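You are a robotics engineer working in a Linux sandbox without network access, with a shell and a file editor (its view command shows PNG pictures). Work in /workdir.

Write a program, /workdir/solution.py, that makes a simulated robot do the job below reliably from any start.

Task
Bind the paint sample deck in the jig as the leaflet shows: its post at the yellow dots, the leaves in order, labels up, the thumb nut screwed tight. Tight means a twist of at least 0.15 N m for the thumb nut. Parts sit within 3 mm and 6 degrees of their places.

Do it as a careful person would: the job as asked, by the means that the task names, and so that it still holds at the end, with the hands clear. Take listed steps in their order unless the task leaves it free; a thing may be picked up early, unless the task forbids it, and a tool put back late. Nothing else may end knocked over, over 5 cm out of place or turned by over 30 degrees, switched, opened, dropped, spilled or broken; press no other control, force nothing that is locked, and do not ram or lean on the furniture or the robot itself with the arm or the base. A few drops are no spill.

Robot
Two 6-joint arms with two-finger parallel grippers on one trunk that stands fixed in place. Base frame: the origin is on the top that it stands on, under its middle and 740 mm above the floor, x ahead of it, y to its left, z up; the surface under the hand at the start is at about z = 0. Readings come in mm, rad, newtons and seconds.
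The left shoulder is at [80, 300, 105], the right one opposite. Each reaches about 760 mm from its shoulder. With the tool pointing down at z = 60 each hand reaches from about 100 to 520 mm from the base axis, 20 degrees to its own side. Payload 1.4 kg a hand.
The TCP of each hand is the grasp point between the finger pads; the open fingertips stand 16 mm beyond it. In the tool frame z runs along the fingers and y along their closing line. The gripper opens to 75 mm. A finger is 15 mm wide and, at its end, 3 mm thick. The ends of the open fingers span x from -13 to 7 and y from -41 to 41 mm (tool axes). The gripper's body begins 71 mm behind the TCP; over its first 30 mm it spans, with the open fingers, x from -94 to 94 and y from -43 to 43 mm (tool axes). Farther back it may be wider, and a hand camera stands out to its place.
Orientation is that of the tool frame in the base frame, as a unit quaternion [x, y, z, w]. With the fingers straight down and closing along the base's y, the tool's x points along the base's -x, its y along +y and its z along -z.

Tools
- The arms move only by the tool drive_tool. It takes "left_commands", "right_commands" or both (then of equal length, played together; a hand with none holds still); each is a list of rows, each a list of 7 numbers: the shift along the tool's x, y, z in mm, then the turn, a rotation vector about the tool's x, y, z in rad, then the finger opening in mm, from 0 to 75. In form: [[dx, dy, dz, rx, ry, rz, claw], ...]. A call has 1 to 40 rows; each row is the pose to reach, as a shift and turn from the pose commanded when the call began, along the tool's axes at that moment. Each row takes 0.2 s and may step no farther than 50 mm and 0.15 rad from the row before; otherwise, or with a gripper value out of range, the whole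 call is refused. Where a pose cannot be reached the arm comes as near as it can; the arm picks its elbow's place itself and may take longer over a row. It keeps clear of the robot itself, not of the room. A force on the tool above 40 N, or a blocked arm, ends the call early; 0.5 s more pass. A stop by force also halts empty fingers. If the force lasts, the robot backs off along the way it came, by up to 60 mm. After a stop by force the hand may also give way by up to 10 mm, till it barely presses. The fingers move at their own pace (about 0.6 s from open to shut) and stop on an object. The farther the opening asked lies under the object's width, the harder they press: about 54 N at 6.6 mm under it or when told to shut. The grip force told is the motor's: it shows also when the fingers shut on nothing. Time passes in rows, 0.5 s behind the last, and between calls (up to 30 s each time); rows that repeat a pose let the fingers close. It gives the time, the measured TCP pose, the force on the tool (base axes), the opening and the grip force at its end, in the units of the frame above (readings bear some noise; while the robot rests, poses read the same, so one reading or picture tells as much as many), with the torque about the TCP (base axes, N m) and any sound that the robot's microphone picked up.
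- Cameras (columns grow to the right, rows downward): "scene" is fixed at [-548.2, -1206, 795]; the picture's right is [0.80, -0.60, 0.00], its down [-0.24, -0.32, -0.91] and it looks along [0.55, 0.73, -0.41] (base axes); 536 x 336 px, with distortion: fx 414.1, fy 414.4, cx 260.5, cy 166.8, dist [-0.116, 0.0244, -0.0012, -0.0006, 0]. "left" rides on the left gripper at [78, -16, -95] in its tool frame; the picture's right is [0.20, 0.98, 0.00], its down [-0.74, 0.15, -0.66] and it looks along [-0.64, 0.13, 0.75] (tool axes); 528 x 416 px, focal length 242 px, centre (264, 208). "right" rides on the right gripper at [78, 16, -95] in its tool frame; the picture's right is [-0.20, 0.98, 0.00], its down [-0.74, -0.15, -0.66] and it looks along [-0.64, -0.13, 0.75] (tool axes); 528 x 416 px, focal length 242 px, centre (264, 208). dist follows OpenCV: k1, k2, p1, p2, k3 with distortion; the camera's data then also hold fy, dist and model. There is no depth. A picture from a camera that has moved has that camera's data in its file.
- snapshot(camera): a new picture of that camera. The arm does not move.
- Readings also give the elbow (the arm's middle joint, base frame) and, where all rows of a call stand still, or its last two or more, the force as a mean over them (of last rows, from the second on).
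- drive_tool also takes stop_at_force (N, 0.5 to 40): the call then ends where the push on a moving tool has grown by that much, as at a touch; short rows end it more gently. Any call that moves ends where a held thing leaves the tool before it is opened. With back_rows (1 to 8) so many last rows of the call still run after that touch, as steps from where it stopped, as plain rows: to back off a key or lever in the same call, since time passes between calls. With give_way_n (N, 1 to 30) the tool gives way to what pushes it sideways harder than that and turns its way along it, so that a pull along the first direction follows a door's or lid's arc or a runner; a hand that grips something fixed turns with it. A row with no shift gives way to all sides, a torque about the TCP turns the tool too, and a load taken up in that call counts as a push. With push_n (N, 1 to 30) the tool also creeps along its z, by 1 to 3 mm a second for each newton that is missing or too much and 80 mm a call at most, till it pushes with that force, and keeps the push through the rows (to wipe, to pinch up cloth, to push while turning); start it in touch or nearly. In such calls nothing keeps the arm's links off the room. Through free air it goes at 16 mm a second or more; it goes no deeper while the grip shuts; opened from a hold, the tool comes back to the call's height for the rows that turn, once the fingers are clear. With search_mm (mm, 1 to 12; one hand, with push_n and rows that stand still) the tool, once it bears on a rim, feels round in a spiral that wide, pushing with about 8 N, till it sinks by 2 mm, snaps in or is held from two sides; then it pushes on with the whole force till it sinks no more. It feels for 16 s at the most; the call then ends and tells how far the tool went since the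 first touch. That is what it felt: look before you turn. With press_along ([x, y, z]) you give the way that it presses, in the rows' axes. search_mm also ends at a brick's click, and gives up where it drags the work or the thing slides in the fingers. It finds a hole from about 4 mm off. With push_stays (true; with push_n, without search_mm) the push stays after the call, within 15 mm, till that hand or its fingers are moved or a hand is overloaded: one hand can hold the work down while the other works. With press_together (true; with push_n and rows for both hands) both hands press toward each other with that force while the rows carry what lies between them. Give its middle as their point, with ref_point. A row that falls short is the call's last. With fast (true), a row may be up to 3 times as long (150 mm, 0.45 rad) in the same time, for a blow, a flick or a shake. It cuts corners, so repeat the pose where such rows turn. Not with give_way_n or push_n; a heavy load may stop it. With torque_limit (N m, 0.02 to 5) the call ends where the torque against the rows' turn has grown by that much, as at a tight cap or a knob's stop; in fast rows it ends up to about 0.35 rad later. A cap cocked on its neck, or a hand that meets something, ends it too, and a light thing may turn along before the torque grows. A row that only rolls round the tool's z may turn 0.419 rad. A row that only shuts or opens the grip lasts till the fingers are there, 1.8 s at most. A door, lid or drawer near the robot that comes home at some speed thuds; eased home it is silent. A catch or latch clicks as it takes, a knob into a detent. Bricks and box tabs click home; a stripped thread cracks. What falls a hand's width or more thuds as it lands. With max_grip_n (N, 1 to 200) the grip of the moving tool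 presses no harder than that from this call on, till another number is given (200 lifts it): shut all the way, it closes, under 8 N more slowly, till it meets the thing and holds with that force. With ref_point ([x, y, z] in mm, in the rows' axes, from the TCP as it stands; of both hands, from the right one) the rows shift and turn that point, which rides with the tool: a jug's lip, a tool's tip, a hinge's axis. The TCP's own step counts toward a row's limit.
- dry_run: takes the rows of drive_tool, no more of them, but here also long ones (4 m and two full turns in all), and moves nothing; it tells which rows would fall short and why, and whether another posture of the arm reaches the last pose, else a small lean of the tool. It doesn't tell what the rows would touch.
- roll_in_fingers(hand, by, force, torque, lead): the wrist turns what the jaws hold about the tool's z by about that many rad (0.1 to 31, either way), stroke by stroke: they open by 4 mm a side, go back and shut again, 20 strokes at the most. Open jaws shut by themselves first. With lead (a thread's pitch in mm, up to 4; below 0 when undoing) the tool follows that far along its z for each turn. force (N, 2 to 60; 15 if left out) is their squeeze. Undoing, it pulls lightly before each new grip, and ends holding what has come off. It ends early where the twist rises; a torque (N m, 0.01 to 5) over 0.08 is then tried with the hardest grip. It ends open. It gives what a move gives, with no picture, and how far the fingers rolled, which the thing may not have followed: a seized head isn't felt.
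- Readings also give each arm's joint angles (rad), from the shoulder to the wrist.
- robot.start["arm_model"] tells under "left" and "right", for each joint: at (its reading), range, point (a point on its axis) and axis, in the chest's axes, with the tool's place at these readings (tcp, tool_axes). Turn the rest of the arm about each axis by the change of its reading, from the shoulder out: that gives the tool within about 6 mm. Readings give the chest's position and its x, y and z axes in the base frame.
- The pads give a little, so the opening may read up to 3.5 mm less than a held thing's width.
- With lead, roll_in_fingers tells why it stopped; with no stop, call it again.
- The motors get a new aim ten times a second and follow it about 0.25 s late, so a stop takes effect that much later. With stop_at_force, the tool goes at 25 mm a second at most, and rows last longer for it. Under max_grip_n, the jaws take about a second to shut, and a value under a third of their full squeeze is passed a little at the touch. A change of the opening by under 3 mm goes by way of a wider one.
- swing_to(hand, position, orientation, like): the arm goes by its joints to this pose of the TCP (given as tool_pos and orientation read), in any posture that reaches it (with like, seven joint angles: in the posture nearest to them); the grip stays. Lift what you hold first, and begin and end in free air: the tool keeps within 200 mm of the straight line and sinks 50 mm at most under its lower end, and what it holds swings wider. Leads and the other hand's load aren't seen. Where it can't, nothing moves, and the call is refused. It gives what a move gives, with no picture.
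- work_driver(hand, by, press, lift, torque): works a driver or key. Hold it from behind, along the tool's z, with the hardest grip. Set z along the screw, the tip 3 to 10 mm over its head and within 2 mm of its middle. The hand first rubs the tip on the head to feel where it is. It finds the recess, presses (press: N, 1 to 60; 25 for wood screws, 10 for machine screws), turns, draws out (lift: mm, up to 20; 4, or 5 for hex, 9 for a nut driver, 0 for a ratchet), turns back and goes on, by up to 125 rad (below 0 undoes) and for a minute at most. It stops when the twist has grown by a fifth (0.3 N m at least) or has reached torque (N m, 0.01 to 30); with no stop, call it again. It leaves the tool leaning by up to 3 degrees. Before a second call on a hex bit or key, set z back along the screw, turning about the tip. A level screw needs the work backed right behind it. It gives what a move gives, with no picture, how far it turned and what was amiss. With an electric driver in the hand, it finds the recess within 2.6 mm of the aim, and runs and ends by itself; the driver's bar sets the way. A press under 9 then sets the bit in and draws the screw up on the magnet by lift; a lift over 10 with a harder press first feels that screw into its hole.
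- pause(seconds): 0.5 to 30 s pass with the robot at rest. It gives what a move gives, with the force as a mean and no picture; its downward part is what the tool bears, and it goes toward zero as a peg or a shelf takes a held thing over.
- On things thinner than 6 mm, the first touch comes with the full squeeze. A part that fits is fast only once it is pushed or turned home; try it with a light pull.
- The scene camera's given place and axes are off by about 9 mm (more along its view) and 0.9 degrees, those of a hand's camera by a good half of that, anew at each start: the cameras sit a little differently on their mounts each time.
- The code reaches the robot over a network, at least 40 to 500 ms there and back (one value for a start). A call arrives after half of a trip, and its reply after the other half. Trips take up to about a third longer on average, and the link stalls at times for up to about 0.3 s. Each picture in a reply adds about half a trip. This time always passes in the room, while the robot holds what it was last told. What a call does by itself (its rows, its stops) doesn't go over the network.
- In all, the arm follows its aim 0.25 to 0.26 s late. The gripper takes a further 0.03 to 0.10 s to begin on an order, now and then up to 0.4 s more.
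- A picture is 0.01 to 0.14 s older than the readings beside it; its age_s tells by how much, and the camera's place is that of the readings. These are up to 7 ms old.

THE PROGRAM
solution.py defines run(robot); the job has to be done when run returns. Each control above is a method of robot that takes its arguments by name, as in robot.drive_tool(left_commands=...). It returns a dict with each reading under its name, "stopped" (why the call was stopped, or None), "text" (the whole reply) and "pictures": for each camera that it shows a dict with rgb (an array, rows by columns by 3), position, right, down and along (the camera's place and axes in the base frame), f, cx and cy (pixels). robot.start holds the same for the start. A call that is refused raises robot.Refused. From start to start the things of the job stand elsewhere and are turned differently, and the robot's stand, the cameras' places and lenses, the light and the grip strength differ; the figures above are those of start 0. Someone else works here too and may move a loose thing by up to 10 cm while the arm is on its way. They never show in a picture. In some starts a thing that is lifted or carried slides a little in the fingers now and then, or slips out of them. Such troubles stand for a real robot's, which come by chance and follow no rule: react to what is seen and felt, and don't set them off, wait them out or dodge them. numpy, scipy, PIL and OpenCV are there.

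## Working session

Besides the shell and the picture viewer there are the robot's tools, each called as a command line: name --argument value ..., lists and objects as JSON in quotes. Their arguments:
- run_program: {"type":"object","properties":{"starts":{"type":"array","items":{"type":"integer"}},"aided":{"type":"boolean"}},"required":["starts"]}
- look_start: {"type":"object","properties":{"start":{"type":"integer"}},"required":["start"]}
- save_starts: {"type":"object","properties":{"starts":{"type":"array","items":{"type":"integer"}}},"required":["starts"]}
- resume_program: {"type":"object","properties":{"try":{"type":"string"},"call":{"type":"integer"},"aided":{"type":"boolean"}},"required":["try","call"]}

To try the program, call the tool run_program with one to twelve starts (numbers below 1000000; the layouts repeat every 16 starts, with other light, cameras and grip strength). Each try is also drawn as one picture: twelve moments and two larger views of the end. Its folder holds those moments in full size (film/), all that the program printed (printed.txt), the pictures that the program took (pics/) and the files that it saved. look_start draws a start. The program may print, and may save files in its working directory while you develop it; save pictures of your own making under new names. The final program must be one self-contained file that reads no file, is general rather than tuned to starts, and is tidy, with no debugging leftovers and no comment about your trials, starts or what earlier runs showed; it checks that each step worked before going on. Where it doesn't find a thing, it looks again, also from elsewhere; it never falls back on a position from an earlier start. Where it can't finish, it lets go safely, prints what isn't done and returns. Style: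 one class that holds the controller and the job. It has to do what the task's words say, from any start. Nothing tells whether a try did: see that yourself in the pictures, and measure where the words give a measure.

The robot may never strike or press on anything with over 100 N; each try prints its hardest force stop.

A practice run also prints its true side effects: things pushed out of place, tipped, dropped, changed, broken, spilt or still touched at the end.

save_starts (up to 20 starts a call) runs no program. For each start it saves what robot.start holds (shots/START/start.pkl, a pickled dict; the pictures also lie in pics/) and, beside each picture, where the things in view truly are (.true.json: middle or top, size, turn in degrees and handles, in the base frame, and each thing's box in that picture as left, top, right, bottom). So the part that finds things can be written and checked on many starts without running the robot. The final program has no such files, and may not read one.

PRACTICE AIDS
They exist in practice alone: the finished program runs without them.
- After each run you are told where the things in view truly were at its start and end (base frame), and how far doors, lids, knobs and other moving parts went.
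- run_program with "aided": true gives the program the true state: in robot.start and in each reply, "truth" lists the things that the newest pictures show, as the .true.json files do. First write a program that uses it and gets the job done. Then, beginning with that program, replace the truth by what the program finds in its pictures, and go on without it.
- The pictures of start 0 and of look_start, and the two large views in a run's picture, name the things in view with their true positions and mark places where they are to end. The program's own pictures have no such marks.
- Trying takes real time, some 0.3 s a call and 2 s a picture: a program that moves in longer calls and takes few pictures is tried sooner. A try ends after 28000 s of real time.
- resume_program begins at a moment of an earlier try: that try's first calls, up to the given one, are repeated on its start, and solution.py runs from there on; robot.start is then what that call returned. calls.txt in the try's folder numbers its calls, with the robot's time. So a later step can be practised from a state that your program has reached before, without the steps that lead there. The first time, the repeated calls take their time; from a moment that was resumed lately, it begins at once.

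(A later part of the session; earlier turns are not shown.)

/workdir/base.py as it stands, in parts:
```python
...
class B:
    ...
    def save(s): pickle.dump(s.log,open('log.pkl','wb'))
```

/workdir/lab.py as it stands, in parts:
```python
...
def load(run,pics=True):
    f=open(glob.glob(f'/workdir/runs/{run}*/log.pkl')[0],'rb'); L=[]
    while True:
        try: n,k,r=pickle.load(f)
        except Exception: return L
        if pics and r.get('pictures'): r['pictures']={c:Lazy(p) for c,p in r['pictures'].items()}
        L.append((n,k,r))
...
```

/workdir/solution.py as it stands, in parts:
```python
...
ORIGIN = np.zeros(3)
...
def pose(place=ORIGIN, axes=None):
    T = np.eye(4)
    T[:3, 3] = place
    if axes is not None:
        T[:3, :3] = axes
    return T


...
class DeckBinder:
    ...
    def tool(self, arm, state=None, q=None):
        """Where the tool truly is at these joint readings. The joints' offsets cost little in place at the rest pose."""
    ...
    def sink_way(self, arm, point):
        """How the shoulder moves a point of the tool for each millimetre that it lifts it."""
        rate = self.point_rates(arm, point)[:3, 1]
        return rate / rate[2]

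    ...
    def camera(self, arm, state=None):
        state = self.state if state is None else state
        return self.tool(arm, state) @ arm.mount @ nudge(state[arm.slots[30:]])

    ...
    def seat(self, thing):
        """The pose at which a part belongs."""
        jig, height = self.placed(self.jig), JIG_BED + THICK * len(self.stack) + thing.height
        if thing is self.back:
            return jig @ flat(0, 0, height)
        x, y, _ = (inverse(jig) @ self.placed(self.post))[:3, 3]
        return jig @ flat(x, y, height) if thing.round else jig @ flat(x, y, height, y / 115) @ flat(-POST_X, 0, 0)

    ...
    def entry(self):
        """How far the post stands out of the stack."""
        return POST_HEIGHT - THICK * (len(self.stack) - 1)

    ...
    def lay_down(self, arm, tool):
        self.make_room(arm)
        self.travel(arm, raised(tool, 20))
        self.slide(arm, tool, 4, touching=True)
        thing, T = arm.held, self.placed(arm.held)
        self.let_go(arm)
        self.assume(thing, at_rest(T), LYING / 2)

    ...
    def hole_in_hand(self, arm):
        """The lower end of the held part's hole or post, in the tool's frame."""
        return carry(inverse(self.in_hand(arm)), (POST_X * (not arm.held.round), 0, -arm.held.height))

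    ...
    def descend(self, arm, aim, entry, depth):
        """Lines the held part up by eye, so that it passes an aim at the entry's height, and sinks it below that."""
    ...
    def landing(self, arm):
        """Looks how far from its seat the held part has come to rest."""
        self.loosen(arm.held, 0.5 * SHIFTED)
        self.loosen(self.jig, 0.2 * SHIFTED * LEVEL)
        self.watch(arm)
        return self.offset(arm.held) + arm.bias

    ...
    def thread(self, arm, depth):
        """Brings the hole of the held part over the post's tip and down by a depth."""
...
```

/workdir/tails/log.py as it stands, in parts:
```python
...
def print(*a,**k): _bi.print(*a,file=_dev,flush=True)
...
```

View /workdir/runs/055_start6010/film.png

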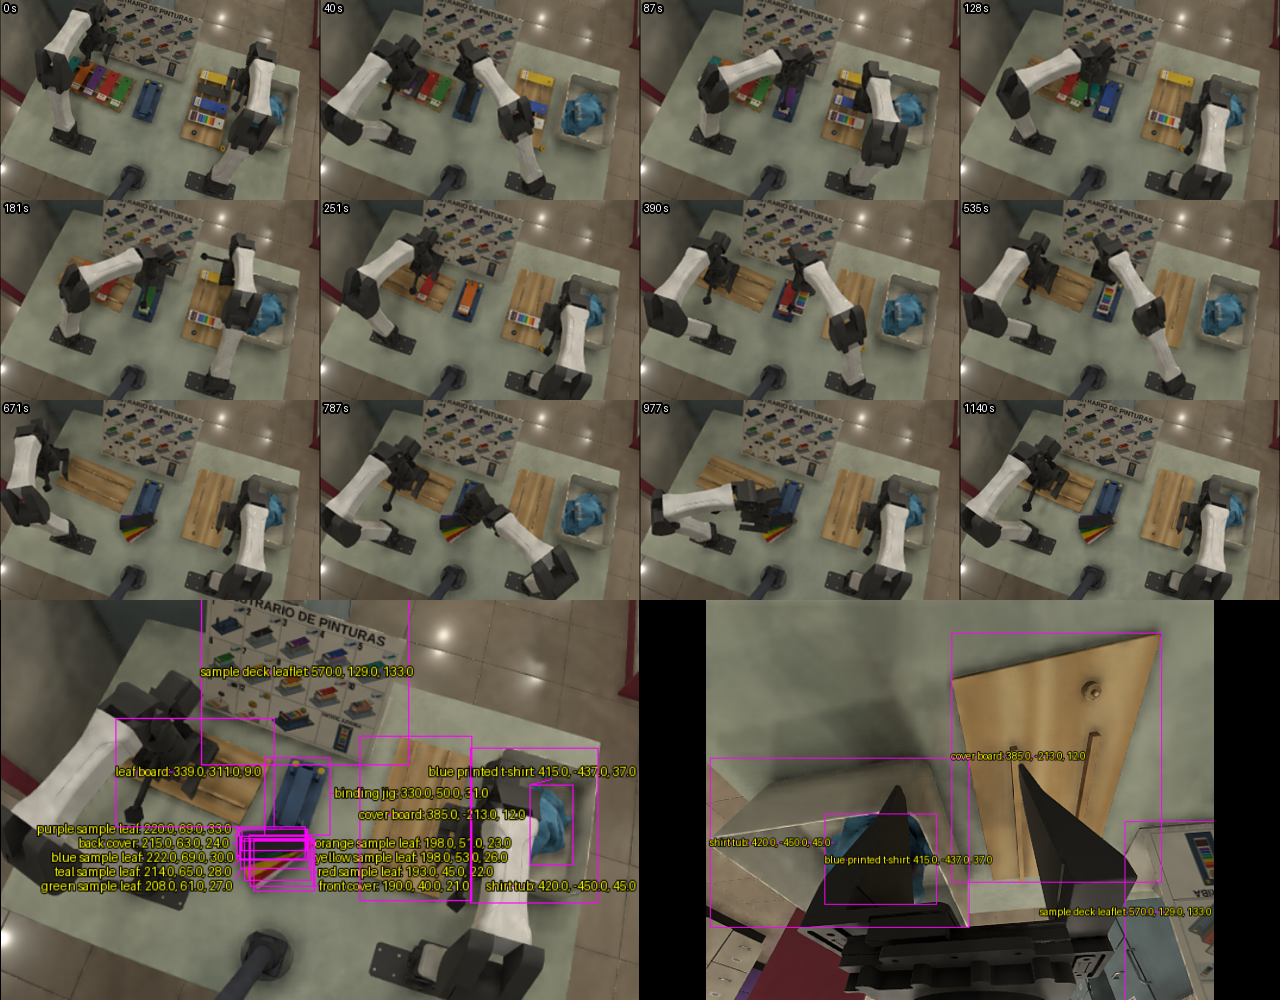

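```bash
cd /workdir && sed -n 1245,1575p solution.py
```

```text
        self.watch(arm)

    def let_go(self, arm, parent=None):
        thing, arm.held = arm.held, None
        self.fingers(arm, arm.span + GAP - 4)
        self.assume(thing, self.placed(thing), SHIFTED * (1, 1, 1.5, 2, 2, 1), parent)
        self.slide(arm, raised(self.tool(arm), 45), 8)

    def lay_down(self, arm, tool):
        self.make_room(arm)
        self.travel(arm, raised(tool, 20))
        self.slide(arm, tool, 4, touching=True)
        thing, T = arm.held, self.placed(arm.held)
        self.let_go(arm)
        self.assume(thing, at_rest(T), LYING / 2)

    def prospect(self, arm, tool):
        """How much of the jig and the post the camera would see past the held part, from this pose of the tool."""
        to_camera = inverse(self.camera(arm))
        held = [(arm.held.shape, to_camera @ self.placed(arm.held))]
        to_camera = to_camera @ self.tool(arm) @ inverse(tool)
        return sum(weight * len(visible_edges(arm.view, thing.shape, to_camera @ self.placed(thing), held))
                   for thing, weight in ((self.jig, 1), (self.post, 10)) if thing.base is not None)

    def expect_post(self, tip):
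        """Takes the post's tip to be near a place, within the play that the jig leaves to the back cover."""
        x, y, _ = np.clip(carry(inverse(self.placed(self.jig)), tip) - (POST_X, 0, 0), -1, 1)
        place = self.placed(self.jig) @ flat(POST_X + x, y, JIG_BED + THICK + POST_HEIGHT)
        self.assume(self.post, place, (0.6, 0.6, 0.2, 0, 0, 0), self.jig)

    def watch(self, arm):
        """Learns from one picture where the part that is due, the jig and the post are; gives their fits."""
        self.loosen(self.due, 0.1 * SHIFTED)
        view = self.picture(arm)
        fits = [self.track(view, thing) if thing.base is not None else None for thing in (self.due, self.jig, self.post)]
        if arm.held and not fits[0]:
            fits[0] = self.regain(view, arm.held)
        return fits

    def over_seat(self, arm, height, aside=(0, 0)):
        """The tool's pose that holds its part at a height over its seat."""
        return self.facing(arm, arm.held, self.seat(arm.held) @ pose((*aside, height) - arm.bias), self.in_hand(arm), arm.lead)

    def hole_in_hand(self, arm):
        """The lower end of the held part's hole or post, in the tool's frame."""
        return carry(inverse(self.in_hand(arm)), (POST_X * (not arm.held.round), 0, -arm.held.height))

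    def approach(self, arm, top):
        """Brings the held part over the jig, after a look from beside it. Makes sure of both."""
        thing = arm.held
        self.make_room(arm)
        self.travel(arm, max((self.over_seat(arm, top + 22, (0, y)) for y in (0, -35, 35, -60, 60)),
                             key=lambda tool: self.prospect(arm, tool)))
        self.loosen(self.jig, SHIFTED * LEVEL)
        seen, jig, post = self.watch(arm)
        if not post and (not jig or jig.colour < 0.45):
            self.lose(self.jig, "isn't where it was")
        require(self.can_seat(arm, thing, self.in_hand(arm), DEG), f"the {thing.name} has shifted in the fingers")
        self.slide(arm, self.over_seat(arm, top + 10 + 10 * (not seen)), 10)
        seen_now, jig_now, _ = self.watch(arm)
        if not jig and not jig_now:
            self.lose(self.jig, "isn't where it was")
        if not seen and not seen_now:
            self.lay_down(arm, self.stage(arm, thing))
            raise RuntimeError(f"the {thing.name} wasn't to be seen in the fingers")

    def descend(self, arm, aim, entry, depth):
        """Lines the held part up by eye, so that it passes an aim at the entry's height, and sinks it below that."""
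        for _ in range(3):
            point = self.hole_in_hand(arm)
            way = self.sink_way(arm, point)
            self.settle(arm, pose(5 * way) @ self.over_seat(arm, entry - 0.5, aim), point, 0.55, 2.0, 1.5 * DEG, 8)
            self.watch(arm)
            off = self.offset(arm.held)[0] + arm.bias
            miss = (off - (off[2] - entry + 0.5) * way @ self.seat(arm.held)[:3, :3])[:2] - aim
            if length(miss) < 0.75:
                break
        self.sink(arm, point, off[2] - entry + depth + 3)

    def landing(self, arm):
        """Looks how far from its seat the held part has come to rest."""
        self.loosen(arm.held, 0.5 * SHIFTED)
        self.loosen(self.jig, 0.2 * SHIFTED * LEVEL)
        self.watch(arm)
        return self.offset(arm.held) + arm.bias

    def bed(self, arm):
        """Lowers the back cover between the jig's guides and stops. Where it lands on a stop, it's drawn off that."""
        top, entry = JIG_TOP - JIG_BED, JIG_STOP - JIG_BED
        self.approach(arm, top)
        self.settle(arm, self.over_seat(arm, top + 6), carry(inverse(self.in_hand(arm)), (-58, 0, 0)), 1.5, 3, 1.5 * DEG, 4)
        self.slide(arm, self.over_seat(arm, entry + 9), 4)
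        self.watch(arm)
        self.descend(arm, (self.bed_aim, 0), entry, 1.0)
        for push in (2.5, 3.0, 3.5, 4.0, 4.5):
            off = self.landing(arm)
            if off[:, 2].max() < 1.9 + 0.2 * push:
                return
            self.slide(arm, self.over_seat(arm, -1, (-push * np.sign(off[0, 0] + 0.4), 0)), 1, touching=True)
        self.bed_aim = np.clip(self.bed_aim + 0.6 * np.sign(off[1, 2] - off[0, 2]), -1.5, 1.2)  # away from the end that stayed up
        raise RuntimeError("the back cover won't go in")

    def thread(self, arm, depth):
        """Brings the hole of the held part over the post's tip and down by a depth."""
        thing, entry = arm.held, self.entry()
        self.approach(arm, entry)
        outward = unit((self.sink_way(arm, TIP) @ self.seat(thing)[:3, :3])[:2])
        aims = [0.3 * outward] + [1.1 * turn(a * DEG * UP)[:2, :2] @ outward for a in (0, 120, 240)]
        feeler = -3.5 * outward  # the nut sinks too little to judge by eye alone, so it first feels for the height of the tip
        for attempt, aim in enumerate([feeler] * (thing is self.nut) + aims):
            self.descend(arm, aim, entry, depth)
            x, y, height = self.landing(arm)[0]
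            if aim is not feeler and height < entry - min(0.6 * depth, 4.0) and np.hypot(x, y) < 4.5:
                return
            # Where the part came to rest tells how far off its distance from the camera was judged.
            sight = (self.camera(arm)[:3, 3] - carry(self.tool(arm), self.hole_in_hand(arm))) @ self.seat(thing)[:3, :3]
            arm.bias = arm.bias + sight / sight[2] * np.clip(entry - 0.4 - height, -2.5, 2.5) / (1 + attempt)
            self.sink(arm, self.hole_in_hand(arm), -depth - 6)
            self.watch(arm)
        self.lay_down(arm, self.stage(arm, thing))
        raise RuntimeError(f"the {thing.name} won't go over the post")

    def lower(self, arm):
        """Slides the held part down the post, shaking it where it catches on the step below the thread."""
        self.slide(arm, self.over_seat(arm, 1), 3, touching=True)
        for aside in ring(0, 0, 0, 1.2, 6)[[0, 3, 1, 4, 2, 5], :2]:
            height = self.offset(arm.held)[0, 2] + arm.bias[2]
            if height < 7.8:
                return
            self.slide(arm, self.over_seat(arm, height + 3, aside), 3, touching=True)
            self.slide(arm, self.over_seat(arm, 1, aside), 3, touching=True)
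        require(self.watch(arm)[2], f"the {arm.held.name} isn't on the post")

    def release(self, arm):
        """Lets go of the part in the jig and looks how it lies."""
        thing = arm.held
        self.let_go(arm, self.jig)
        self.loosen(self.jig, 0.5 * SHIFTED * LEVEL)
        if thing is not self.back:
            self.expect_post(self.placed(self.post)[:3, 3])
        if not self.watch(arm)[0]:
            self.lose(thing, "isn't to be seen in the jig")

    def put_in(self, arm):
        """Brings the held part into the jig; the nut is started on its thread."""
        arm.bias = ORIGIN
        if arm.held is self.back:
            self.bed(arm)
        elif arm.held is self.nut:
            first, last = self.sweep(arm, self.in_hand(arm))
            arm.lead = 0.7 * first
            self.thread(arm, PILOT)
            self.wind(arm, self.in_hand(arm), last, self.entry() - PILOT - arm.bias[2], PRESS, torque_limit=TWIST)
        else:
            self.thread(arm, 8.0)
            self.lower(arm)
        self.release(arm)

    def accept(self, thing):
        """Counts a part that sits in its place to the stack."""
        self.assume(thing, self.seat(thing) if thing is not self.back else self.placed(thing), 0.1 * SHIFTED, self.jig)
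        self.stack.append(thing)
        if thing is self.back:
            self.expect_post(carry(self.placed(thing), (POST_X, 0, POST_HEIGHT)))
        if not thing.round:
            self.jig.shape = jig_shape(len(self.stack))
            self.jig.probes = [(colour, 0.7 * weight, points) for colour, weight, points in JIG_PROBES] + [
                (colour, 0.3 * weight, points + (JIG_BED + THICK * len(self.stack)) * UP) for colour, weight, points in thing.probes]

    # ------------------------------------------------------------ the nut

    def lead_of(self, arm):
        """How far the camera's heading is turned from the way between the shoulder and the post."""
        dx, dy = self.seat(self.nut)[:2, 3] - arm.point[0, :2]
        return wrap(heading_of(self.tool(arm)) - np.pi - np.arctan2(dy, dx))

    def wind(self, arm, grip, last, height, press=0.0, **options):
        """Swings the tool round the post to a lead, as for a nut at a height over its seat. Gives the twist on the wrist.

        Joints that hardly move get no lead for their friction, and the command lies lower by press, so that the deck stays down.
        """
        first, place, postures = self.lead_of(arm), raised(self.seat(self.nut), height), [arm.q]
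        for lead in np.linspace(first, last, int(abs(last - first) / (8 * DEG)) + 2)[1:]:
            postures.append(self.posture(arm, self.facing(arm, self.nut, place, grip, lead), postures[-1], MARGIN / 3))
        band = arm.band * self.loads(arm, arm.q)
        lags = band.mean(0) + 0.4 * (band[1] - band[0]) * np.tanh(np.diff(postures, axis=0) / (0.5 * DEG))
        lags[:, 1] -= press / self.point_rates(arm, TIP)[2, 1]
        reply = self.send(arm, list(np.clip(postures[1:] + lags, arm.low + 1e-3, arm.high - 1e-3)), **options)
        return reply[arm.name + "_wrist_torque"] @ forward(arm, arm.q)[0][:3, 2]

    def inspect(self, arm):
        """Looks how high the nut stands over its seat and over the washer, and how far the deck has risen and leaned aside."""
        self.loosen(self.nut, 0.5 * SHIFTED)
        if not self.watch(arm)[0] or not self.sits(self.nut):
            self.lose(self.nut, "isn't on the post")
        level = self.placed(self.jig) @ flat(0, 0, JIG_BED + THICK * (len(self.stack) - 1))
        self.assume(self.front, raised(level, 0.4), SHIFTED * (0.5, 0.5, 1, 3, 1, 1), self.jig)
        self.track(arm.view, self.front)
        gap = (inverse(self.placed(self.front)) @ self.placed(self.nut))[2, 3] - self.nut.height - THICK
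        lift = carry(inverse(level) @ self.placed(self.front), oblong(-75, 75, 23))[:, 2].max()
        _, aside, height = self.offset(self.nut)[0]
        return max(height, 0.0), gap, lift + abs(aside)

    def square(self, arm):
        """Squeezes the stack from both sides at the post: where leaves stand out there, the deck buckles under the nut.

        A deck that has ridden up on one of the stops is drawn off that.
        """
        self.squared, jig, opening = True, self.placed(self.jig), self.front.width + GAP
        label_end, post_end = carry(inverse(jig) @ self.placed(self.front), box((-75, 75), (0,), (0,)))
        grips = (pointing_down(POST_X, 0, JIG_BED + THICK * (len(self.stack) - 1) - 14, heading, pitch * DEG) @ pose(-TIP)
                 for pitch in sorted(range(-25, 26, 5), key=abs) for heading in (0, np.pi))
        grip = next((grip for grip in grips if self.reaches(arm, jig @ grip, raised(jig @ grip, 35))), None)
        if grip is None:
            return
        self.travel(arm, raised(jig @ grip, 30), width=opening)
        self.find_jig(arm)
        self.slide(arm, self.placed(self.jig) @ grip, 4, touching=True)
        self.settle(arm, self.placed(self.jig) @ grip, TIP, 1.0, 1.5, 1.5 * DEG, 3)
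        self.fingers(arm, 0)
        if self.undone and abs(label_end[2] - post_end[2]) > 1.8:
            along = 6 * np.sign(label_end[2] - post_end[2]) - (label_end[0] + post_end[0]) / 2
            self.slide(arm, pose(along * jig[:3, 0]) @ self.tool(arm), 1, touching=True)
            self.assume(self.nut, raised(self.seat(self.nut), 1), SHIFTED, self.jig)
        self.fingers(arm, opening)
        self.slide(arm, raised(self.tool(arm), 40), 8)

    def find_jig(self, arm):
        """Makes sure from above that the jig is where it was."""
        self.loosen(self.jig, SHIFTED * LEVEL)
        if not self.watch(arm)[1]:
            self.lose(self.jig, "isn't where it was")

    def take_nut(self, arm, grip, lead, height, force):
        """Shuts the fingers on the nut, which stands at a height over its seat."""
        self.settle(arm, self.facing(arm, self.nut, raised(self.seat(self.nut), height), grip, lead), TIP * UP, 1.2, 2.0, 2 * DEG, 3)
        self.fingers(arm, 0, force)
        require(abs(arm.width - self.nut.width + 2) < 3.5, "the thumb nut didn't come between the fingers")

    def tighten(self):
        """Turns the nut down stroke by stroke, until it lies on the washer and withstands the twist twice in a row.

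        It breaks off to square the stack shortly before that, and to undo the nut again over a deck that has buckled.
        """
        nut, opening = self.nut, self.nut.width + GAP - 4
        grips = [pointing_down(0, 0, -10, 0, pitch * DEG) @ pose(-TIP * UP) for pitch in (0, 3, 6, 10, 15, 20, 25, 30)]
        (first, last), arm, grip = max(((self.sweep(arm, grip), arm, grip) for grip in grips for arm in self.arms),
                                       key=lambda option: option[0][0] - option[0][1] + tilt_of(option[2]))
        require(first - last > 30 * DEG, "the thumb nut can't be turned where it is")
        self.make_room(arm)
        self.travel(arm, self.facing(arm, nut, raised(self.seat(nut), 28), grip, first), width=opening)
        self.find_jig(arm)
        self.slide(arm, self.facing(arm, nut, raised(self.seat(nut), max(self.offset(nut)[0, 2], 0.0)), grip, first), 4)
        idle, tight = [], 0
        for _ in range(int(9 * 2 * np.pi / (first - last))):
            height, gap, buckle = self.inspect(arm)
            if height + gap < 3 and not self.squared:
                return self.square(arm)
            if gap < 2 and buckle > BUCKLED and self.undone < 2:
                self.squared, self.undone = False, self.undone + 1
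                self.wind(arm, grip, last, height + 1)
                self.take_nut(arm, grip, last, self.inspect(arm)[0], FIRM)
                self.wind(arm, grip, first, 0.0, PRESS + 2, torque_limit=2 * TWIST)
                self.fingers(arm, opening)
                raise RuntimeError("the deck has buckled under the nut")
            if tight == 2:
                self.slide(arm, raised(self.tool(arm), 45), 8)
                return self.accept(nut)
            near = min(height, gap) < 3.5
            self.take_nut(arm, grip, first, height, FIRM if near else SQUEEZE)
            twist = -self.wind(arm, grip, first - 10 * DEG, height, PRESS) - max(idle, default=0.15) if near else 0.0
            tight = tight + 1 if twist >= 0.8 * TWIST else 0
            if not tight:
                self.wind(arm, grip, last, height, PRESS, torque_limit=float(np.clip(TWIST - twist, 0.15, TWIST)))
            self.fingers(arm, opening)
            if tight:
                self.take_readings(self.robot.pause(seconds=2))
            else:
                idle.append(abs(self.wind(arm, grip, first, height)))
        raise RuntimeError("the thumb nut doesn't get tight")

    # ------------------------------------------------------------ the job

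    def advance(self, thing):
        """Takes the next step toward having a part in its place."""
        self.find(self.jig)
        arm = next((arm for arm in self.arms if arm.held), None)
        if arm and self.can_seat(arm, thing, self.in_hand(arm), 2 * DEG):
            self.put_in(arm)
        elif arm:
            self.lay_down(arm, self.stage(arm, thing))
        elif thing.base is None:
            self.find(thing)
        elif not self.sits(thing):
            self.pick(thing)
        elif thing is self.nut:
            self.tighten()
        else:
            self.accept(thing)

    def add(self, thing):
        """Brings a part into its place, starting anew from how things are after each trouble."""
        self.due = thing
        for _ in range(STEPS):
            try:
                self.advance(thing)
            except self.troubles as trouble:
                print(f"Trouble: {trouble}.")
                for arm in self.arms:  # a blocked arm seems to have more friction than it has
                    arm.band = (arm.band + BAND) / 2
            if thing in self.stack or thing.refusals >= REFUSALS or self.blocks >= BLOCKS:
                break
        return thing in self.stack

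    def bind(self):
        for arm in self.arms:
            self.picture(arm, self.robot.start)
        if all(self.add(part) for part in self.parts):
            print("The deck is bound and the thumb nut is tight.")
        else:
            print("Not done:", ", ".join(part.name for part in self.parts if part not in self.stack))
        for arm in self.arms:
            with contextlib.suppress(*self.troubles):
                if arm.held:
                    self.lay_down(arm, arm.source)
            with contextlib.suppress(*self.troubles):
                self.park(arm)


def run(robot):
    DeckBinder(robot).bind()
```

```bash
cd /workdir && head -3 runs/055_start6010/calls.txt | cut -c1-200; awk 'NR>=345 && NR<=440' runs/055_start6010/calls.txt | cut -c1-150; cat runs/055_start6010/printed.txt | head -5; ls runs/055_start6010/pics | tail -3
```

```text
1 2.0 s drive_tool
2 2.1 s snapshot
3 6.8 s drive_tool
345 433.9 s snapshot
346 435.2 s dry_run
347 436.3 s dry_run
348 436.9 s dry_run
349 440.5 s drive_tool
350 440.6 s snapshot
351 442.2 s drive_tool
352 442.3 s snapshot
353 443.9 s drive_tool
354 446.2 s drive_tool
355 447.7 s drive_tool
356 447.8 s snapshot
357 451.9 s drive_tool
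358 453.8 s drive_tool
359 455.2 s drive_tool
360 457.0 s drive_tool
361 457.2 s dry_run
362 459.6 s drive_tool
363 459.7 s snapshot
364 462.1 s drive_tool
365 462.2 s snapshot
366 463.4 s drive_tool
367 464.8 s drive_tool
368 465.8 s drive_tool
369 468.2 s drive_tool
370 469.6 s drive_tool
371 469.7 s snapshot
372 473.4 s drive_tool
373 473.5 s snapshot
374 474.9 s drive_tool
375 475.0 s snapshot
376 476.4 s drive_tool
377 477.4 s drive_tool
378 477.5 s snapshot
379 480.0 s drive_tool
380 480.1 s snapshot
381 482.3 s drive_tool
382 482.4 s snapshot
383 483.8 s drive_tool
384 484.8 s drive_tool
385 484.9 s snapshot
386 487.5 s drive_tool
387 487.6 s snapshot
388 489.9 s drive_tool
389 489.9 s snapshot
390 491.3 s drive_tool
391 492.3 s drive_tool
392 493.3 s drive_tool
393 494.3 s drive_tool
394 495.3 s drive_tool
395 496.3 s drive_tool
396 497.3 s drive_tool
397 498.3 s drive_tool
398 498.4 s snapshot
399 499.8 s drive_tool
400 500.8 s drive_tool
401 501.8 s drive_tool
402 502.8 s drive_tool
403 503.8 s drive_tool
404 504.8 s drive_tool
405 505.8 s drive_tool
406 506.8 s drive_tool
407 506.9 s snapshot
408 508.2 s drive_tool
409 509.2 s drive_tool
410 510.3 s drive_tool
411 511.3 s drive_tool
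412 512.3 s drive_tool
413 513.3 s drive_tool
414 514.3 s drive_tool
415 515.3 s drive_tool
416 515.4 s snapshot
417 517.8 s drive_tool
418 517.9 s snapshot
419 520.0 s drive_tool
420 520.1 s snapshot
421 521.5 s drive_tool
422 522.5 s drive_tool
423 523.5 s drive_tool
424 524.5 s drive_tool
425 525.5 s drive_tool
426 526.5 s drive_tool
427 527.5 s drive_tool
428 528.5 s drive_tool
429 528.6 s snapshot
430 530.0 s drive_tool
431 531.1 s drive_tool
432 532.0 s drive_tool
433 533.1 s drive_tool
434 534.1 s drive_tool
435 535.1 s drive_tool
436 536.1 s drive_tool
437 537.2 s drive_tool
438 537.2 s snapshot
439 539.9 s drive_tool
440 540.0 s snapshot
Trouble: the red leaf won't go over the post.
Trouble: the thumb nut won't go over the post.
Trouble: the thumb nut isn't where it was.
Trouble: the thumb nut isn't where it was.
Trouble: the thumb nut isn't to be seen.
778_right.png
780_right.json
780_right.png
```

```bash
cd /workdir && grep -n "^PILOT\|^PRESS\|^TWIST\|^STEPS\|^GAP\|^BUCKLED\|^SQUEEZE\|^FIRM\|^POST_HEIGHT" solution.py; sed -n 1029,1060p solution.py; grep -n "def sink" -A22 solution.py | head -60
python3 - <<'E'
import glob,os,json
from PIL import Image, ImageDraw
for s in (6010,6013):
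    fs=sorted(glob.glob(f'runs/055_start{s}/pics/*.png'))
    print(s,len(fs),[os.path.basename(f) for f in fs[-110:]])
print(open(fs[-1][:-3]+'json').read()[:600])
E
```

```text
453:SQUEEZE, FIRM = 25.0, 50.0  # grip forces (N)
454:PILOT, PRESS = 3.0, 6.0  # how far the nut slides onto the post, and how much lower it's commanded while it turns
455:TWIST = 0.3  # N m, twice what counts as tight
456:BUCKLED = 3.3  # how far the deck may rise and lean under the nut
459:STEPS, REFUSALS, BLOCKS = 30, 40, 4  # steps and refused grips allowed for each part, blocked moves for the whole job
    def seat(self, thing):
        """The pose at which a part belongs."""
        jig, height = self.placed(self.jig), JIG_BED + THICK * len(self.stack) + thing.height
        if thing is self.back:
            return jig @ flat(0, 0, height)
        x, y, _ = (inverse(jig) @ self.placed(self.post))[:3, 3]
        return jig @ flat(x, y, height) if thing.round else jig @ flat(x, y, height, y / 115) @ flat(-POST_X, 0, 0)

    def offset(self, thing):
        """How far from their places a part's hole and its other end are, in the jig's axes."""
        points = np.array([(x * (not thing.round), 0, -thing.height) for x in (POST_X, -POST_X)])
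        return carry(inverse(self.seat(thing)) @ self.placed(thing), points) - points

    def sits(self, thing):
        """Whether a part lies in its place; the nut may still be at the start of the thread."""
        off = self.offset(thing)
        if thing is self.nut:
            return length(off[0, :2]) < 8 and -3 < off[0, 2] < 8.7 and tilt_of(self.placed(thing)) < 14 * DEG
        if off[:, 2].max() > (1.5 if thing is self.back else 4.0 if thing.round else 2.5) + 0.4 * thing.tries:
            return False
        return (length(off / (2.5, 2.5, 4.5)) < (1, 1.4)).all()

    def entry(self):
        """How far the post stands out of the stack."""
        return POST_HEIGHT - THICK * (len(self.stack) - 1)

    def threaded(self, thing):
        """Whether a leaf, the front cover or the washer is on the post, and about in line with the jig."""
        if thing in (self.back, self.nut):
            return False
        hole, end = self.offset(thing)
        return length(hole[:2]) < 2.5 and -5 < hole[2] < self.entry() - 4 and length(end[:2]) < 4
716:    def sink_way(self, arm, point):
717-        """How the shoulder moves a point of the tool for each millimetre that it lifts it."""
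718-        rate = self.point_rates(arm, point)[:3, 1]
719-        return rate / rate[2]
720-
721:    def sink(self, arm, point, depth):
722-        """Lowers a point of the tool by the shoulder alone, while their friction holds the other joints still."""
723-        step = -depth / self.point_rates(arm, point)[2, 1] * np.eye(6)[1]
724-        self.follow(arm, [arm.q + share * step for share in np.linspace(0, 1, int(abs(depth) / 2) + 3)[1:]], touching=True)
725-
726-    def settle(self, arm, goal, point, across, down, angle, tries):
727-        """Brings a point of the tool onto its goal in small steps, moving only the joints that are worth it.
728-
729-        Its miss across is taken along the way that it would sink.
730-        """
731-        scale = np.diag(1 / np.array([across, across, down, angle, angle, angle]))
732-        scale[:2, 2] = -self.sink_way(arm, point)[:2] / across
733-        for _ in range(tries):
734-            T, J = self.tool(arm), scale @ self.point_rates(arm, point)
735-            miss = scale @ np.r_[carry(goal, point) - carry(T, point), turn_of(goal[:3, :3] @ T[:3, :3].T)]
736-            if max(length(miss[:2]), abs(miss[2]), length(miss[3:])) < 1:
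737-                return
738-            plans = []
739-            for used in itertools.product((0, 1), repeat=6):
740-                step = np.linalg.solve((J * used).T @ (J * used) + np.eye(6) / (3 * DEG) ** 2, (J * used).T @ miss)
741-                step = np.clip(arm.q + step, arm.low + MARGIN / 3, arm.high - MARGIN / 3) - arm.q
742-                doubt = SCATTER * used * np.where(step * arm.side < 0, 1.5, 1.0)
743-                plans.append((((J @ step - miss) ** 2).sum() + 0.25 * ((J * doubt) ** 2).sum(), step))
6010 242 ['497_right.png', '499_right.png', '501_right.png', '511_left.png', '514_right.png', '517_left.png', '519_left.png', '522_right.png', '524_right.png', '529_left.png', '532_right.png', '535_left.png', '537_left.png', '540_right.png', '542_right.png', '544_right.png', '546_left.png', '548_right.png', '550_left.png', '552_right.png', '554_left.png', '556_right.png', '560_left.png', '562_left.png', '565_right.png', '567_right.png', '569_right.png', '571_left.png', '573_right.png', '576_left.png', '578_right.png', '580_left.png', '582_right.png', '585_left.png', '587_left.png', '589_right.png', '591_right.png', '595_right.png', '598_left.png', '600_left.png', '602_right.png', '604_left.png', '606_right.png', '608_right.png', '620_right.png', '624_right.png', '626_right.png', '629_left.png', '631_left.png', '634_right.png', '636_left.png', '638_right.png', '640_right.png', '642_right.png', '645_left.png', '647_left.png', '649_right.png', '651_right.png', '653_right.png', '658_right.png', '660_right.png', '663_left.png', '665_left.png', '667_right.png', '669_right.png', '671_left.png', '673_right.png', '675_left.png', '677_right.png', '680_right.png', '682_left.png', '684_right.png', '687_left.png', '689_left.png', '691_right.png', '694_right.png',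 '697_left.png', '700_right.png', '704_left.png', '706_right.png', '708_left.png', '710_right.png', '712_right.png', '715_right.png', '717_right.png', '722_left.png', '724_left.png', '728_right.png', '731_left.png', '733_left.png', '735_right.png', '737_right.png', '739_right.png', '741_left.png', '743_right.png', '745_right.png', '747_left.png', '749_left.png', '753_right.png', '756_left.png', '758_left.png', '760_right.png', '763_right.png', '766_left.png', '769_right.png', '772_left.png', '774_right.png', '776_left.png', '778_right.png', '780_right.png']
6013 239 ['483_right.png', '487_left.png', '491_right.png', '494_left.png', '499_right.png', '502_left.png', '506_right.png', '509_left.png', '512_left.png', '514_left.png', '517_right.png', '521_left.png', '526_right.png', '529_left.png', '532_right.png', '535_left.png', '539_left.png', '541_left.png', '548_left.png', '550_left.png', '553_right.png', '555_right.png', '557_left.png', '560_right.png', '562_right.png', '564_left.png', '566_right.png', '568_right.png', '570_left.png', '573_left.png', '575_left.png', '578_left.png', '581_left.png', '583_left.png', '586_right.png', '588_left.png', '590_right.png', '592_left.png', '594_right.png', '598_left.png', '600_left.png', '604_right.png', '607_left.png', '609_left.png', '611_right.png', '613_right.png', '618_right.png', '620_right.png', '623_left.png', '626_left.png', '628_right.png', '630_right.png', '635_right.png', '637_right.png', '640_left.png', '642_left.png', '644_right.png', '646_right.png', '651_left.png', '654_right.png', '657_left.png', '659_left.png', '661_right.png', '663_right.png', '668_right.png', '670_right.png', '673_right.png', '676_left.png', '678_left.png', '680_right.png', '682_right.png', '684_right.png', '686_left.png', '688_right.png', '690_right.png',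 '692_left.png', '694_left.png', '696_right.png', '699_left.png', '701_left.png', '704_right.png', '706_right.png', '708_right.png', '710_left.png', '712_right.png', '714_right.png', '716_left.png', '718_left.png', '720_right.png', '723_left.png', '725_left.png', '727_right.png', '729_right.png', '731_right.png', '734_left.png', '736_right.png', '738_right.png', '740_left.png', '742_left.png', '744_right.png', '747_left.png', '749_left.png', '751_right.png', '753_right.png', '755_right.png', '757_left.png', '759_right.png', '762_right.png', '764_left.png', '767_left.png']
{"position": [176.3, 367.3, 251.9], "right": [-0.1828, 0.983, 0.0183], "down": [0.6926, 0.1155, 0.7119], "along": [0.6977, 0.1428, -0.702], "f": 241.6, "cx": 264.0, "cy": 208.0, "age_s": 0.028}
```

```bash
cd /workdir && python3 - <<'E'
import glob,os,json
from PIL import Image, ImageDraw
for s,lo,hi in ((6010,425,505),(6013,395,492)):
    fs=[f for f in sorted(glob.glob(f'runs/055_start{s}/pics/*.png')) if lo<=int(os.path.basename(f)[:3])<=hi]
    fs=fs[-20:]
    W=Image.new('RGB',(5*396,4*312))
    for i,f in enumerate(fs):
        im=Image.open(f).convert('RGB').resize((396,312)); ImageDraw.Draw(im).text((4,4),os.path.basename(f),fill='yellow')
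        W.paste(im,(i%5*396,i//5*312))
        print(s,os.path.basename(f),json.load(open(f[:-3]+'json'))['position'])
    W.save(f'/tmp/m{s}.png')
E
```

```text
6010 426_right.png [384.1, -48.8, 163.2]
6010 429_right.png [386.2, -46.1, 160.2]
6010 431_right.png [386.6, -45.3, 153.3]
6010 433_right.png [387.2, -45.6, 156.6]
6010 442_right.png [387.2, -44.6, 157.1]
6010 451_right.png [386.3, -45.0, 155.7]
6010 461_right.png [387.5, -43.8, 158.8]
6010 463_right.png [387.6, -43.9, 153.5]
6010 465_right.png [387.6, -43.9, 155.6]
6010 474_right.png [386.2, -44.8, 157.2]
6010 484_right.png [387.1, -44.4, 158.8]
6010 486_right.png [386.9, -43.7, 153.8]
6010 488_right.png [387.0, -43.8, 163.0]
6010 497_right.png [387.5, -43.7, 162.9]
6010 499_right.png [388.5, -42.8, 154.8]
6010 501_right.png [388.1, -43.5, 159.2]
6013 405_right.png [362.4, -49.1, 163.5]
6013 415_right.png [363.4, -49.7, 165.2]
6013 417_right.png [363.6, -48.6, 161.6]
6013 419_right.png [363.2, -48.5, 170.3]
6013 428_right.png [361.5, -49.8, 165.2]
6013 438_right.png [360.4, -50.9, 162.6]
6013 447_right.png [359.8, -51.2, 161.0]
6013 449_right.png [359.7, -51.6, 160.1]
6013 451_right.png [359.3, -51.9, 162.4]
6013 453_right.png [360.5, -51.5, 164.5]
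6013 455_right.png [361.0, -51.5, 158.8]
6013 457_right.png [360.9, -52.0, 161.5]
6013 469_left.png [182.1, -92.3, 206.7]
6013 472_right.png [168.5, -85.2, 250.1]
6013 476_left.png [176.6, 108.8, 249.2]
6013 478_right.png [173.2, -271.5, 246.0]
6013 481_left.png [141.9, 225.5, 244.6]
6013 483_right.png [111.2, -211.8, 242.4]
6013 487_left.png [265.2, 95.4, 170.1]
6013 491_right.png [167.9, -86.5, 248.5]
```

View /tmp/m6010.png

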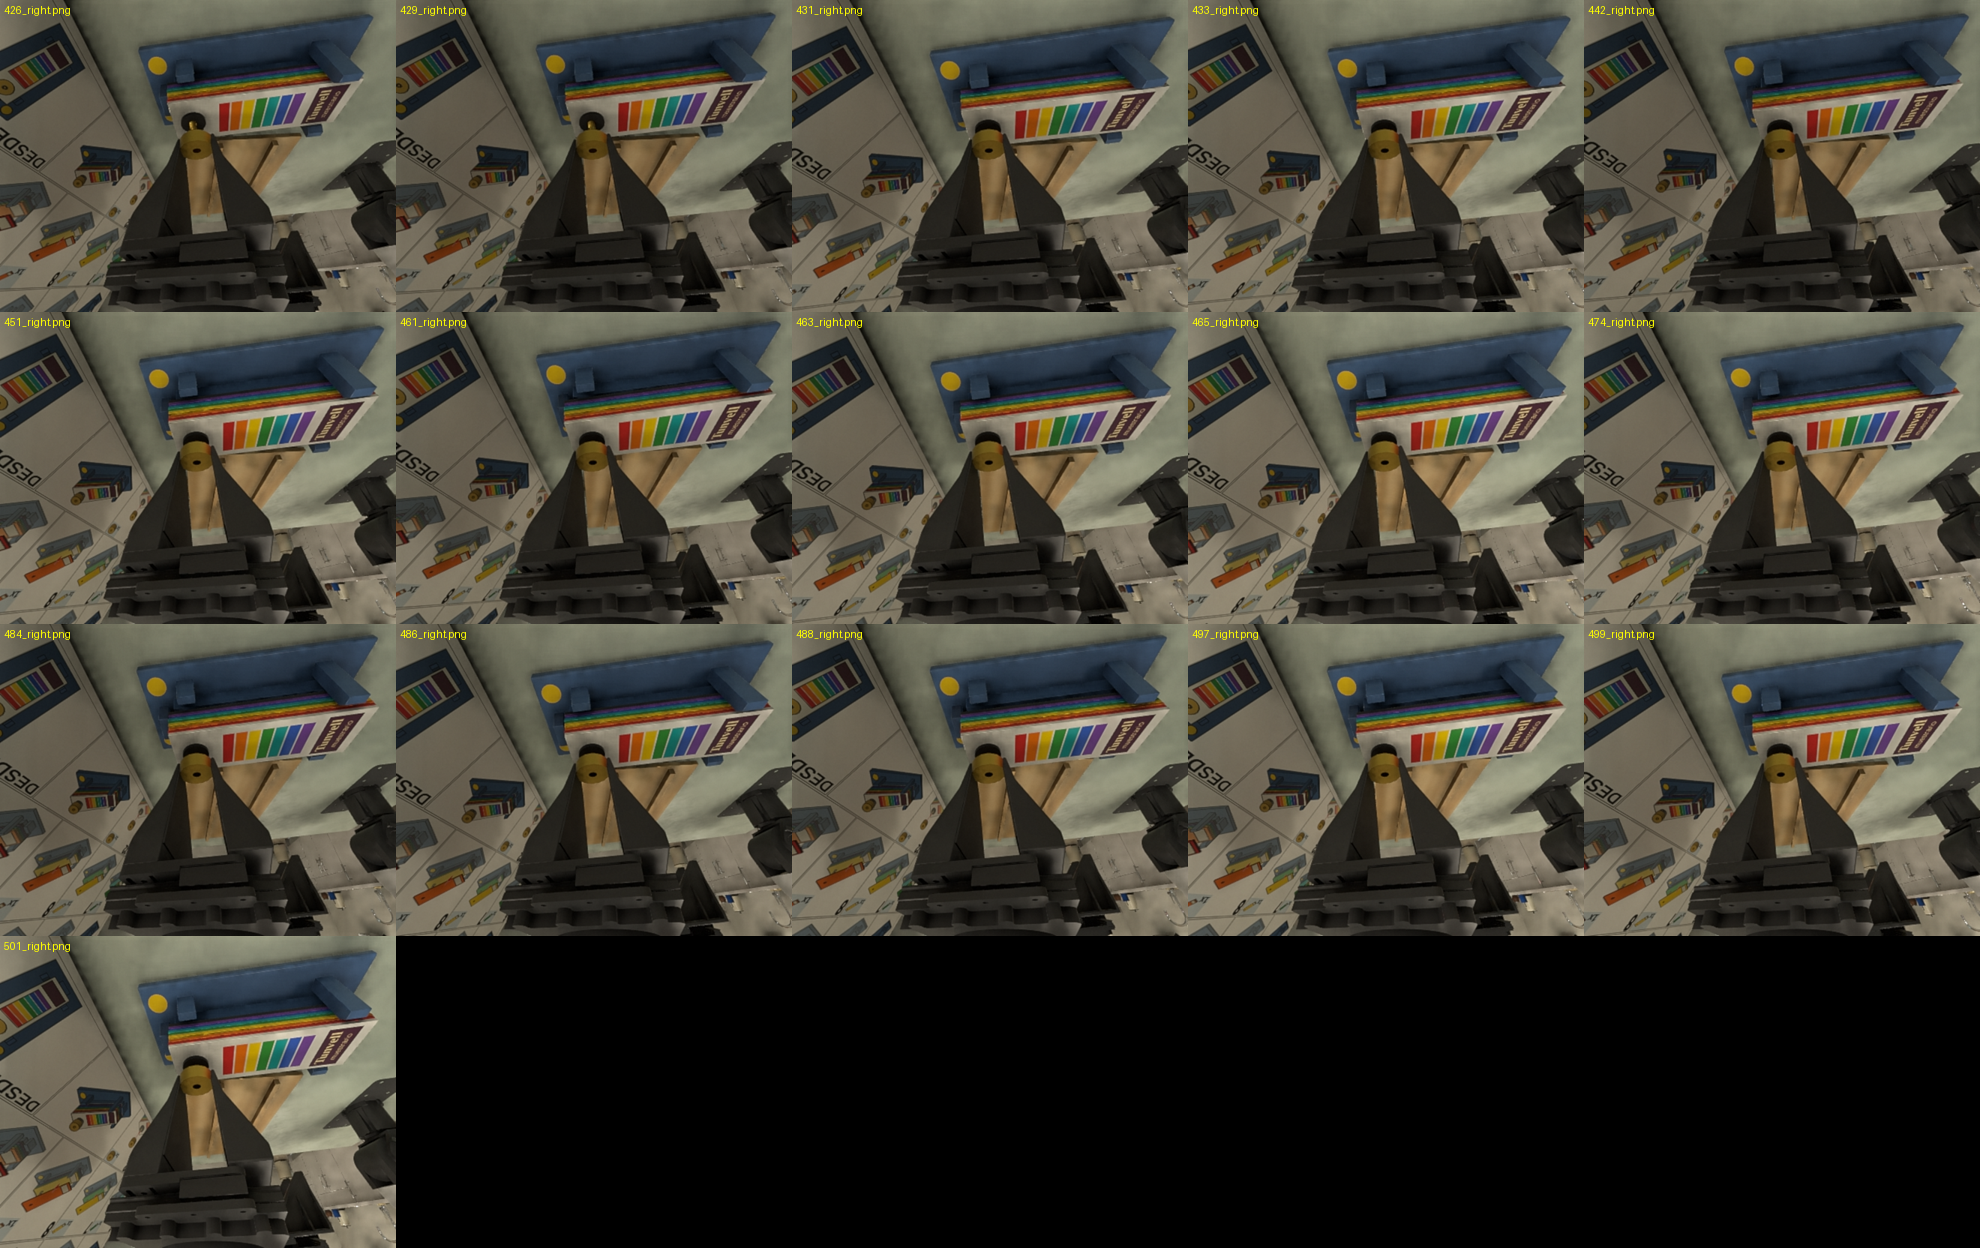

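View /tmp/m6013.png

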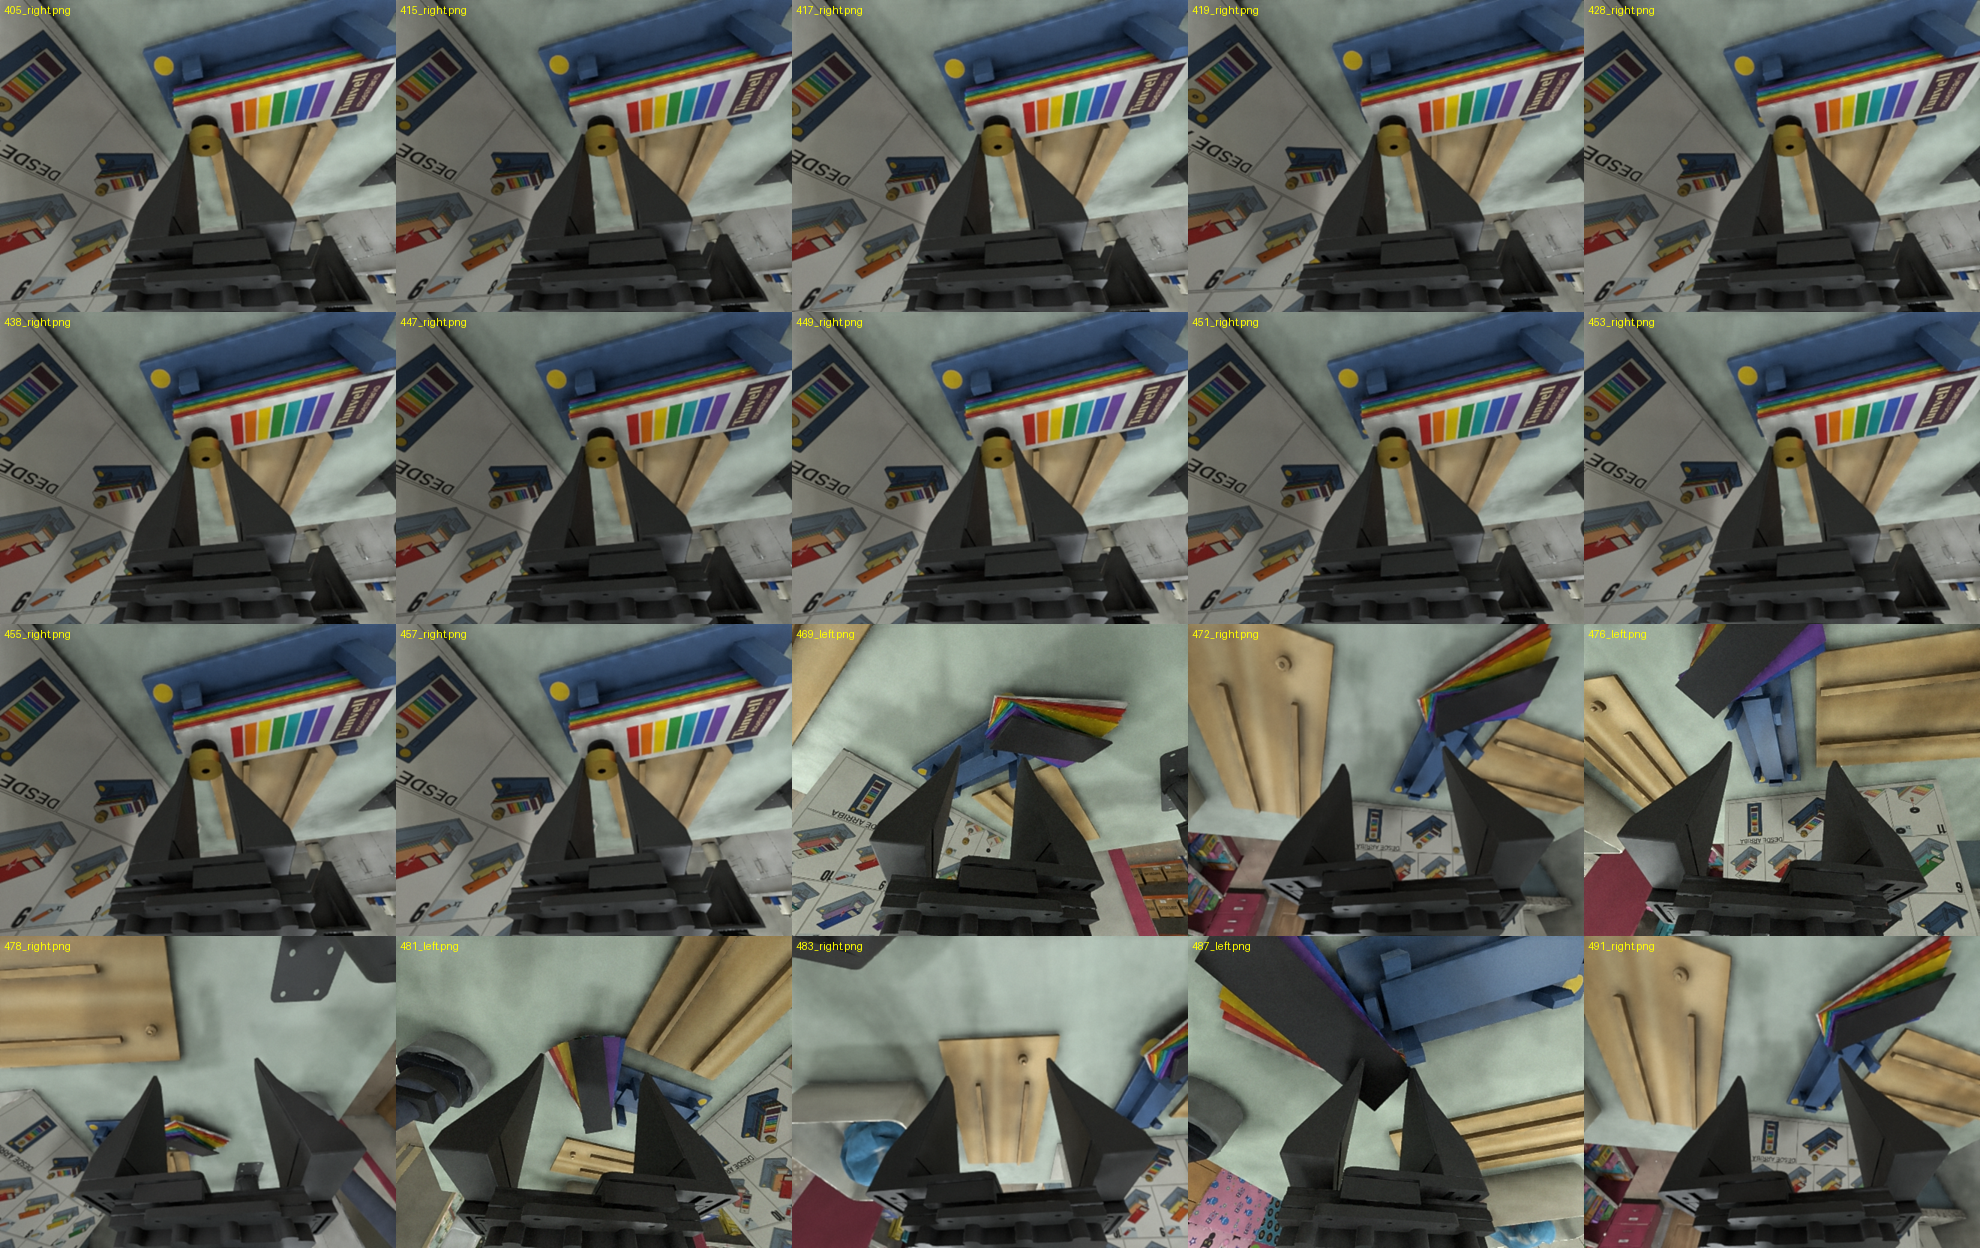

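```bash
cd /workdir && python3 - <<'E'
s=open('solution.py').read()
old='''                return
            # Where the part came to rest tells'''
new='''                return
            if thing is self.nut and aim is aims[-1]:
                # A nut that sinks no lower at any aim caught on the thread as it felt for the tip. It would lift the deck out.
                arm.bias = ORIGIN
                return
            # Where the part came to rest tells'''
assert s.count(old)==1
open('solution.py','w').write(s.replace(old,new))
E
diff old/final_b.py solution.py; cp solution.py old/final_c.py
python3 - <<'E'
import numpy as np, solution as S
from unittest.mock import MagicMock
def case(is_nut, heights):
    me=MagicMock(); arm=MagicMock(); arm.bias=S.ORIGIN
    arm.held=me.nut if is_nut else MagicMock()
    me.entry.return_value=9.0; me.seat.return_value=np.eye(4); me.sink_way.return_value=np.array([.3,.1,1.])
    me.camera.return_value=S.pose((0,-90,110)); me.tool.return_value=np.eye(4); me.hole_in_hand.return_value=np.zeros(3)
    it=iter(heights); me.landing.side_effect=lambda a: np.array([[0,0,next(it)]]*2)+a.bias
    try: S.DeckBinder.thread(me,arm,3.0 if is_nut else 8.0); r='goes on'
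    except RuntimeError: r='raises'
    print(is_nut,heights,r,'descents',me.descend.call_count,'carried off',me.lay_down.call_count,'bias',np.round(arm.bias,1))
case(True,[6]*5); case(True,[8.6,6]); case(False,[8.6]*4); case(False,[1])
E
python3 - <<'E'
import glob,os
for d in sorted(glob.glob('runs/05[1345]_*')):
    fs=sorted(glob.glob(d+'/pics/*.png'))
    if len(fs)>140: print(d,len(fs),'min to 140th pic',round((os.path.getmtime(fs[140])-os.path.getmtime(fs[4]))/60,1),'all',round((os.path.getmtime(fs[-1])-os.path.getmtime(fs[4]))/60,1))
E
```

```text
1358a1359,1362
>             if thing is self.nut and aim is aims[-1]:
>                 # A nut that sinks no lower at any aim caught on the thread as it felt for the tip. It would lift the deck out.
>                 arm.bias = ORIGIN
>                 return
True [6, 6, 6, 6, 6] goes on descents 5 carried off 0 bias [0. 0. 0.]
True [8.6, 6] goes on descents 2 carried off 0 bias [0. 0. 0.]
False [8.6, 8.6, 8.6, 8.6] raises descents 4 carried off 1 bias [0. 0. 0.]
False [1] goes on descents 1 carried off 0 bias [0. 0. 0.]
runs/051_start407 141 min to 140th pic 0.0 all 0.0
runs/051_start409 166 min to 140th pic 0.0 all 0.0
runs/051_start415 157 min to 140th pic 0.0 all 0.0
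runs/053_start5008 169 min to 140th pic 0.0 all 0.0
runs/053_start5015 152 min to 140th pic 0.0 all 0.0
runs/053_start5016 143 min to 140th pic 0.0 all 0.0
runs/053_start5019 232 min to 140th pic 0.0 all 0.0
runs/055_start6008 167 min to 140th pic 0.0 all 0.0
runs/055_start6010 242 min to 140th pic 0.0 all 0.0
runs/055_start6013 239 min to 140th pic 0.0 all 0.0
```

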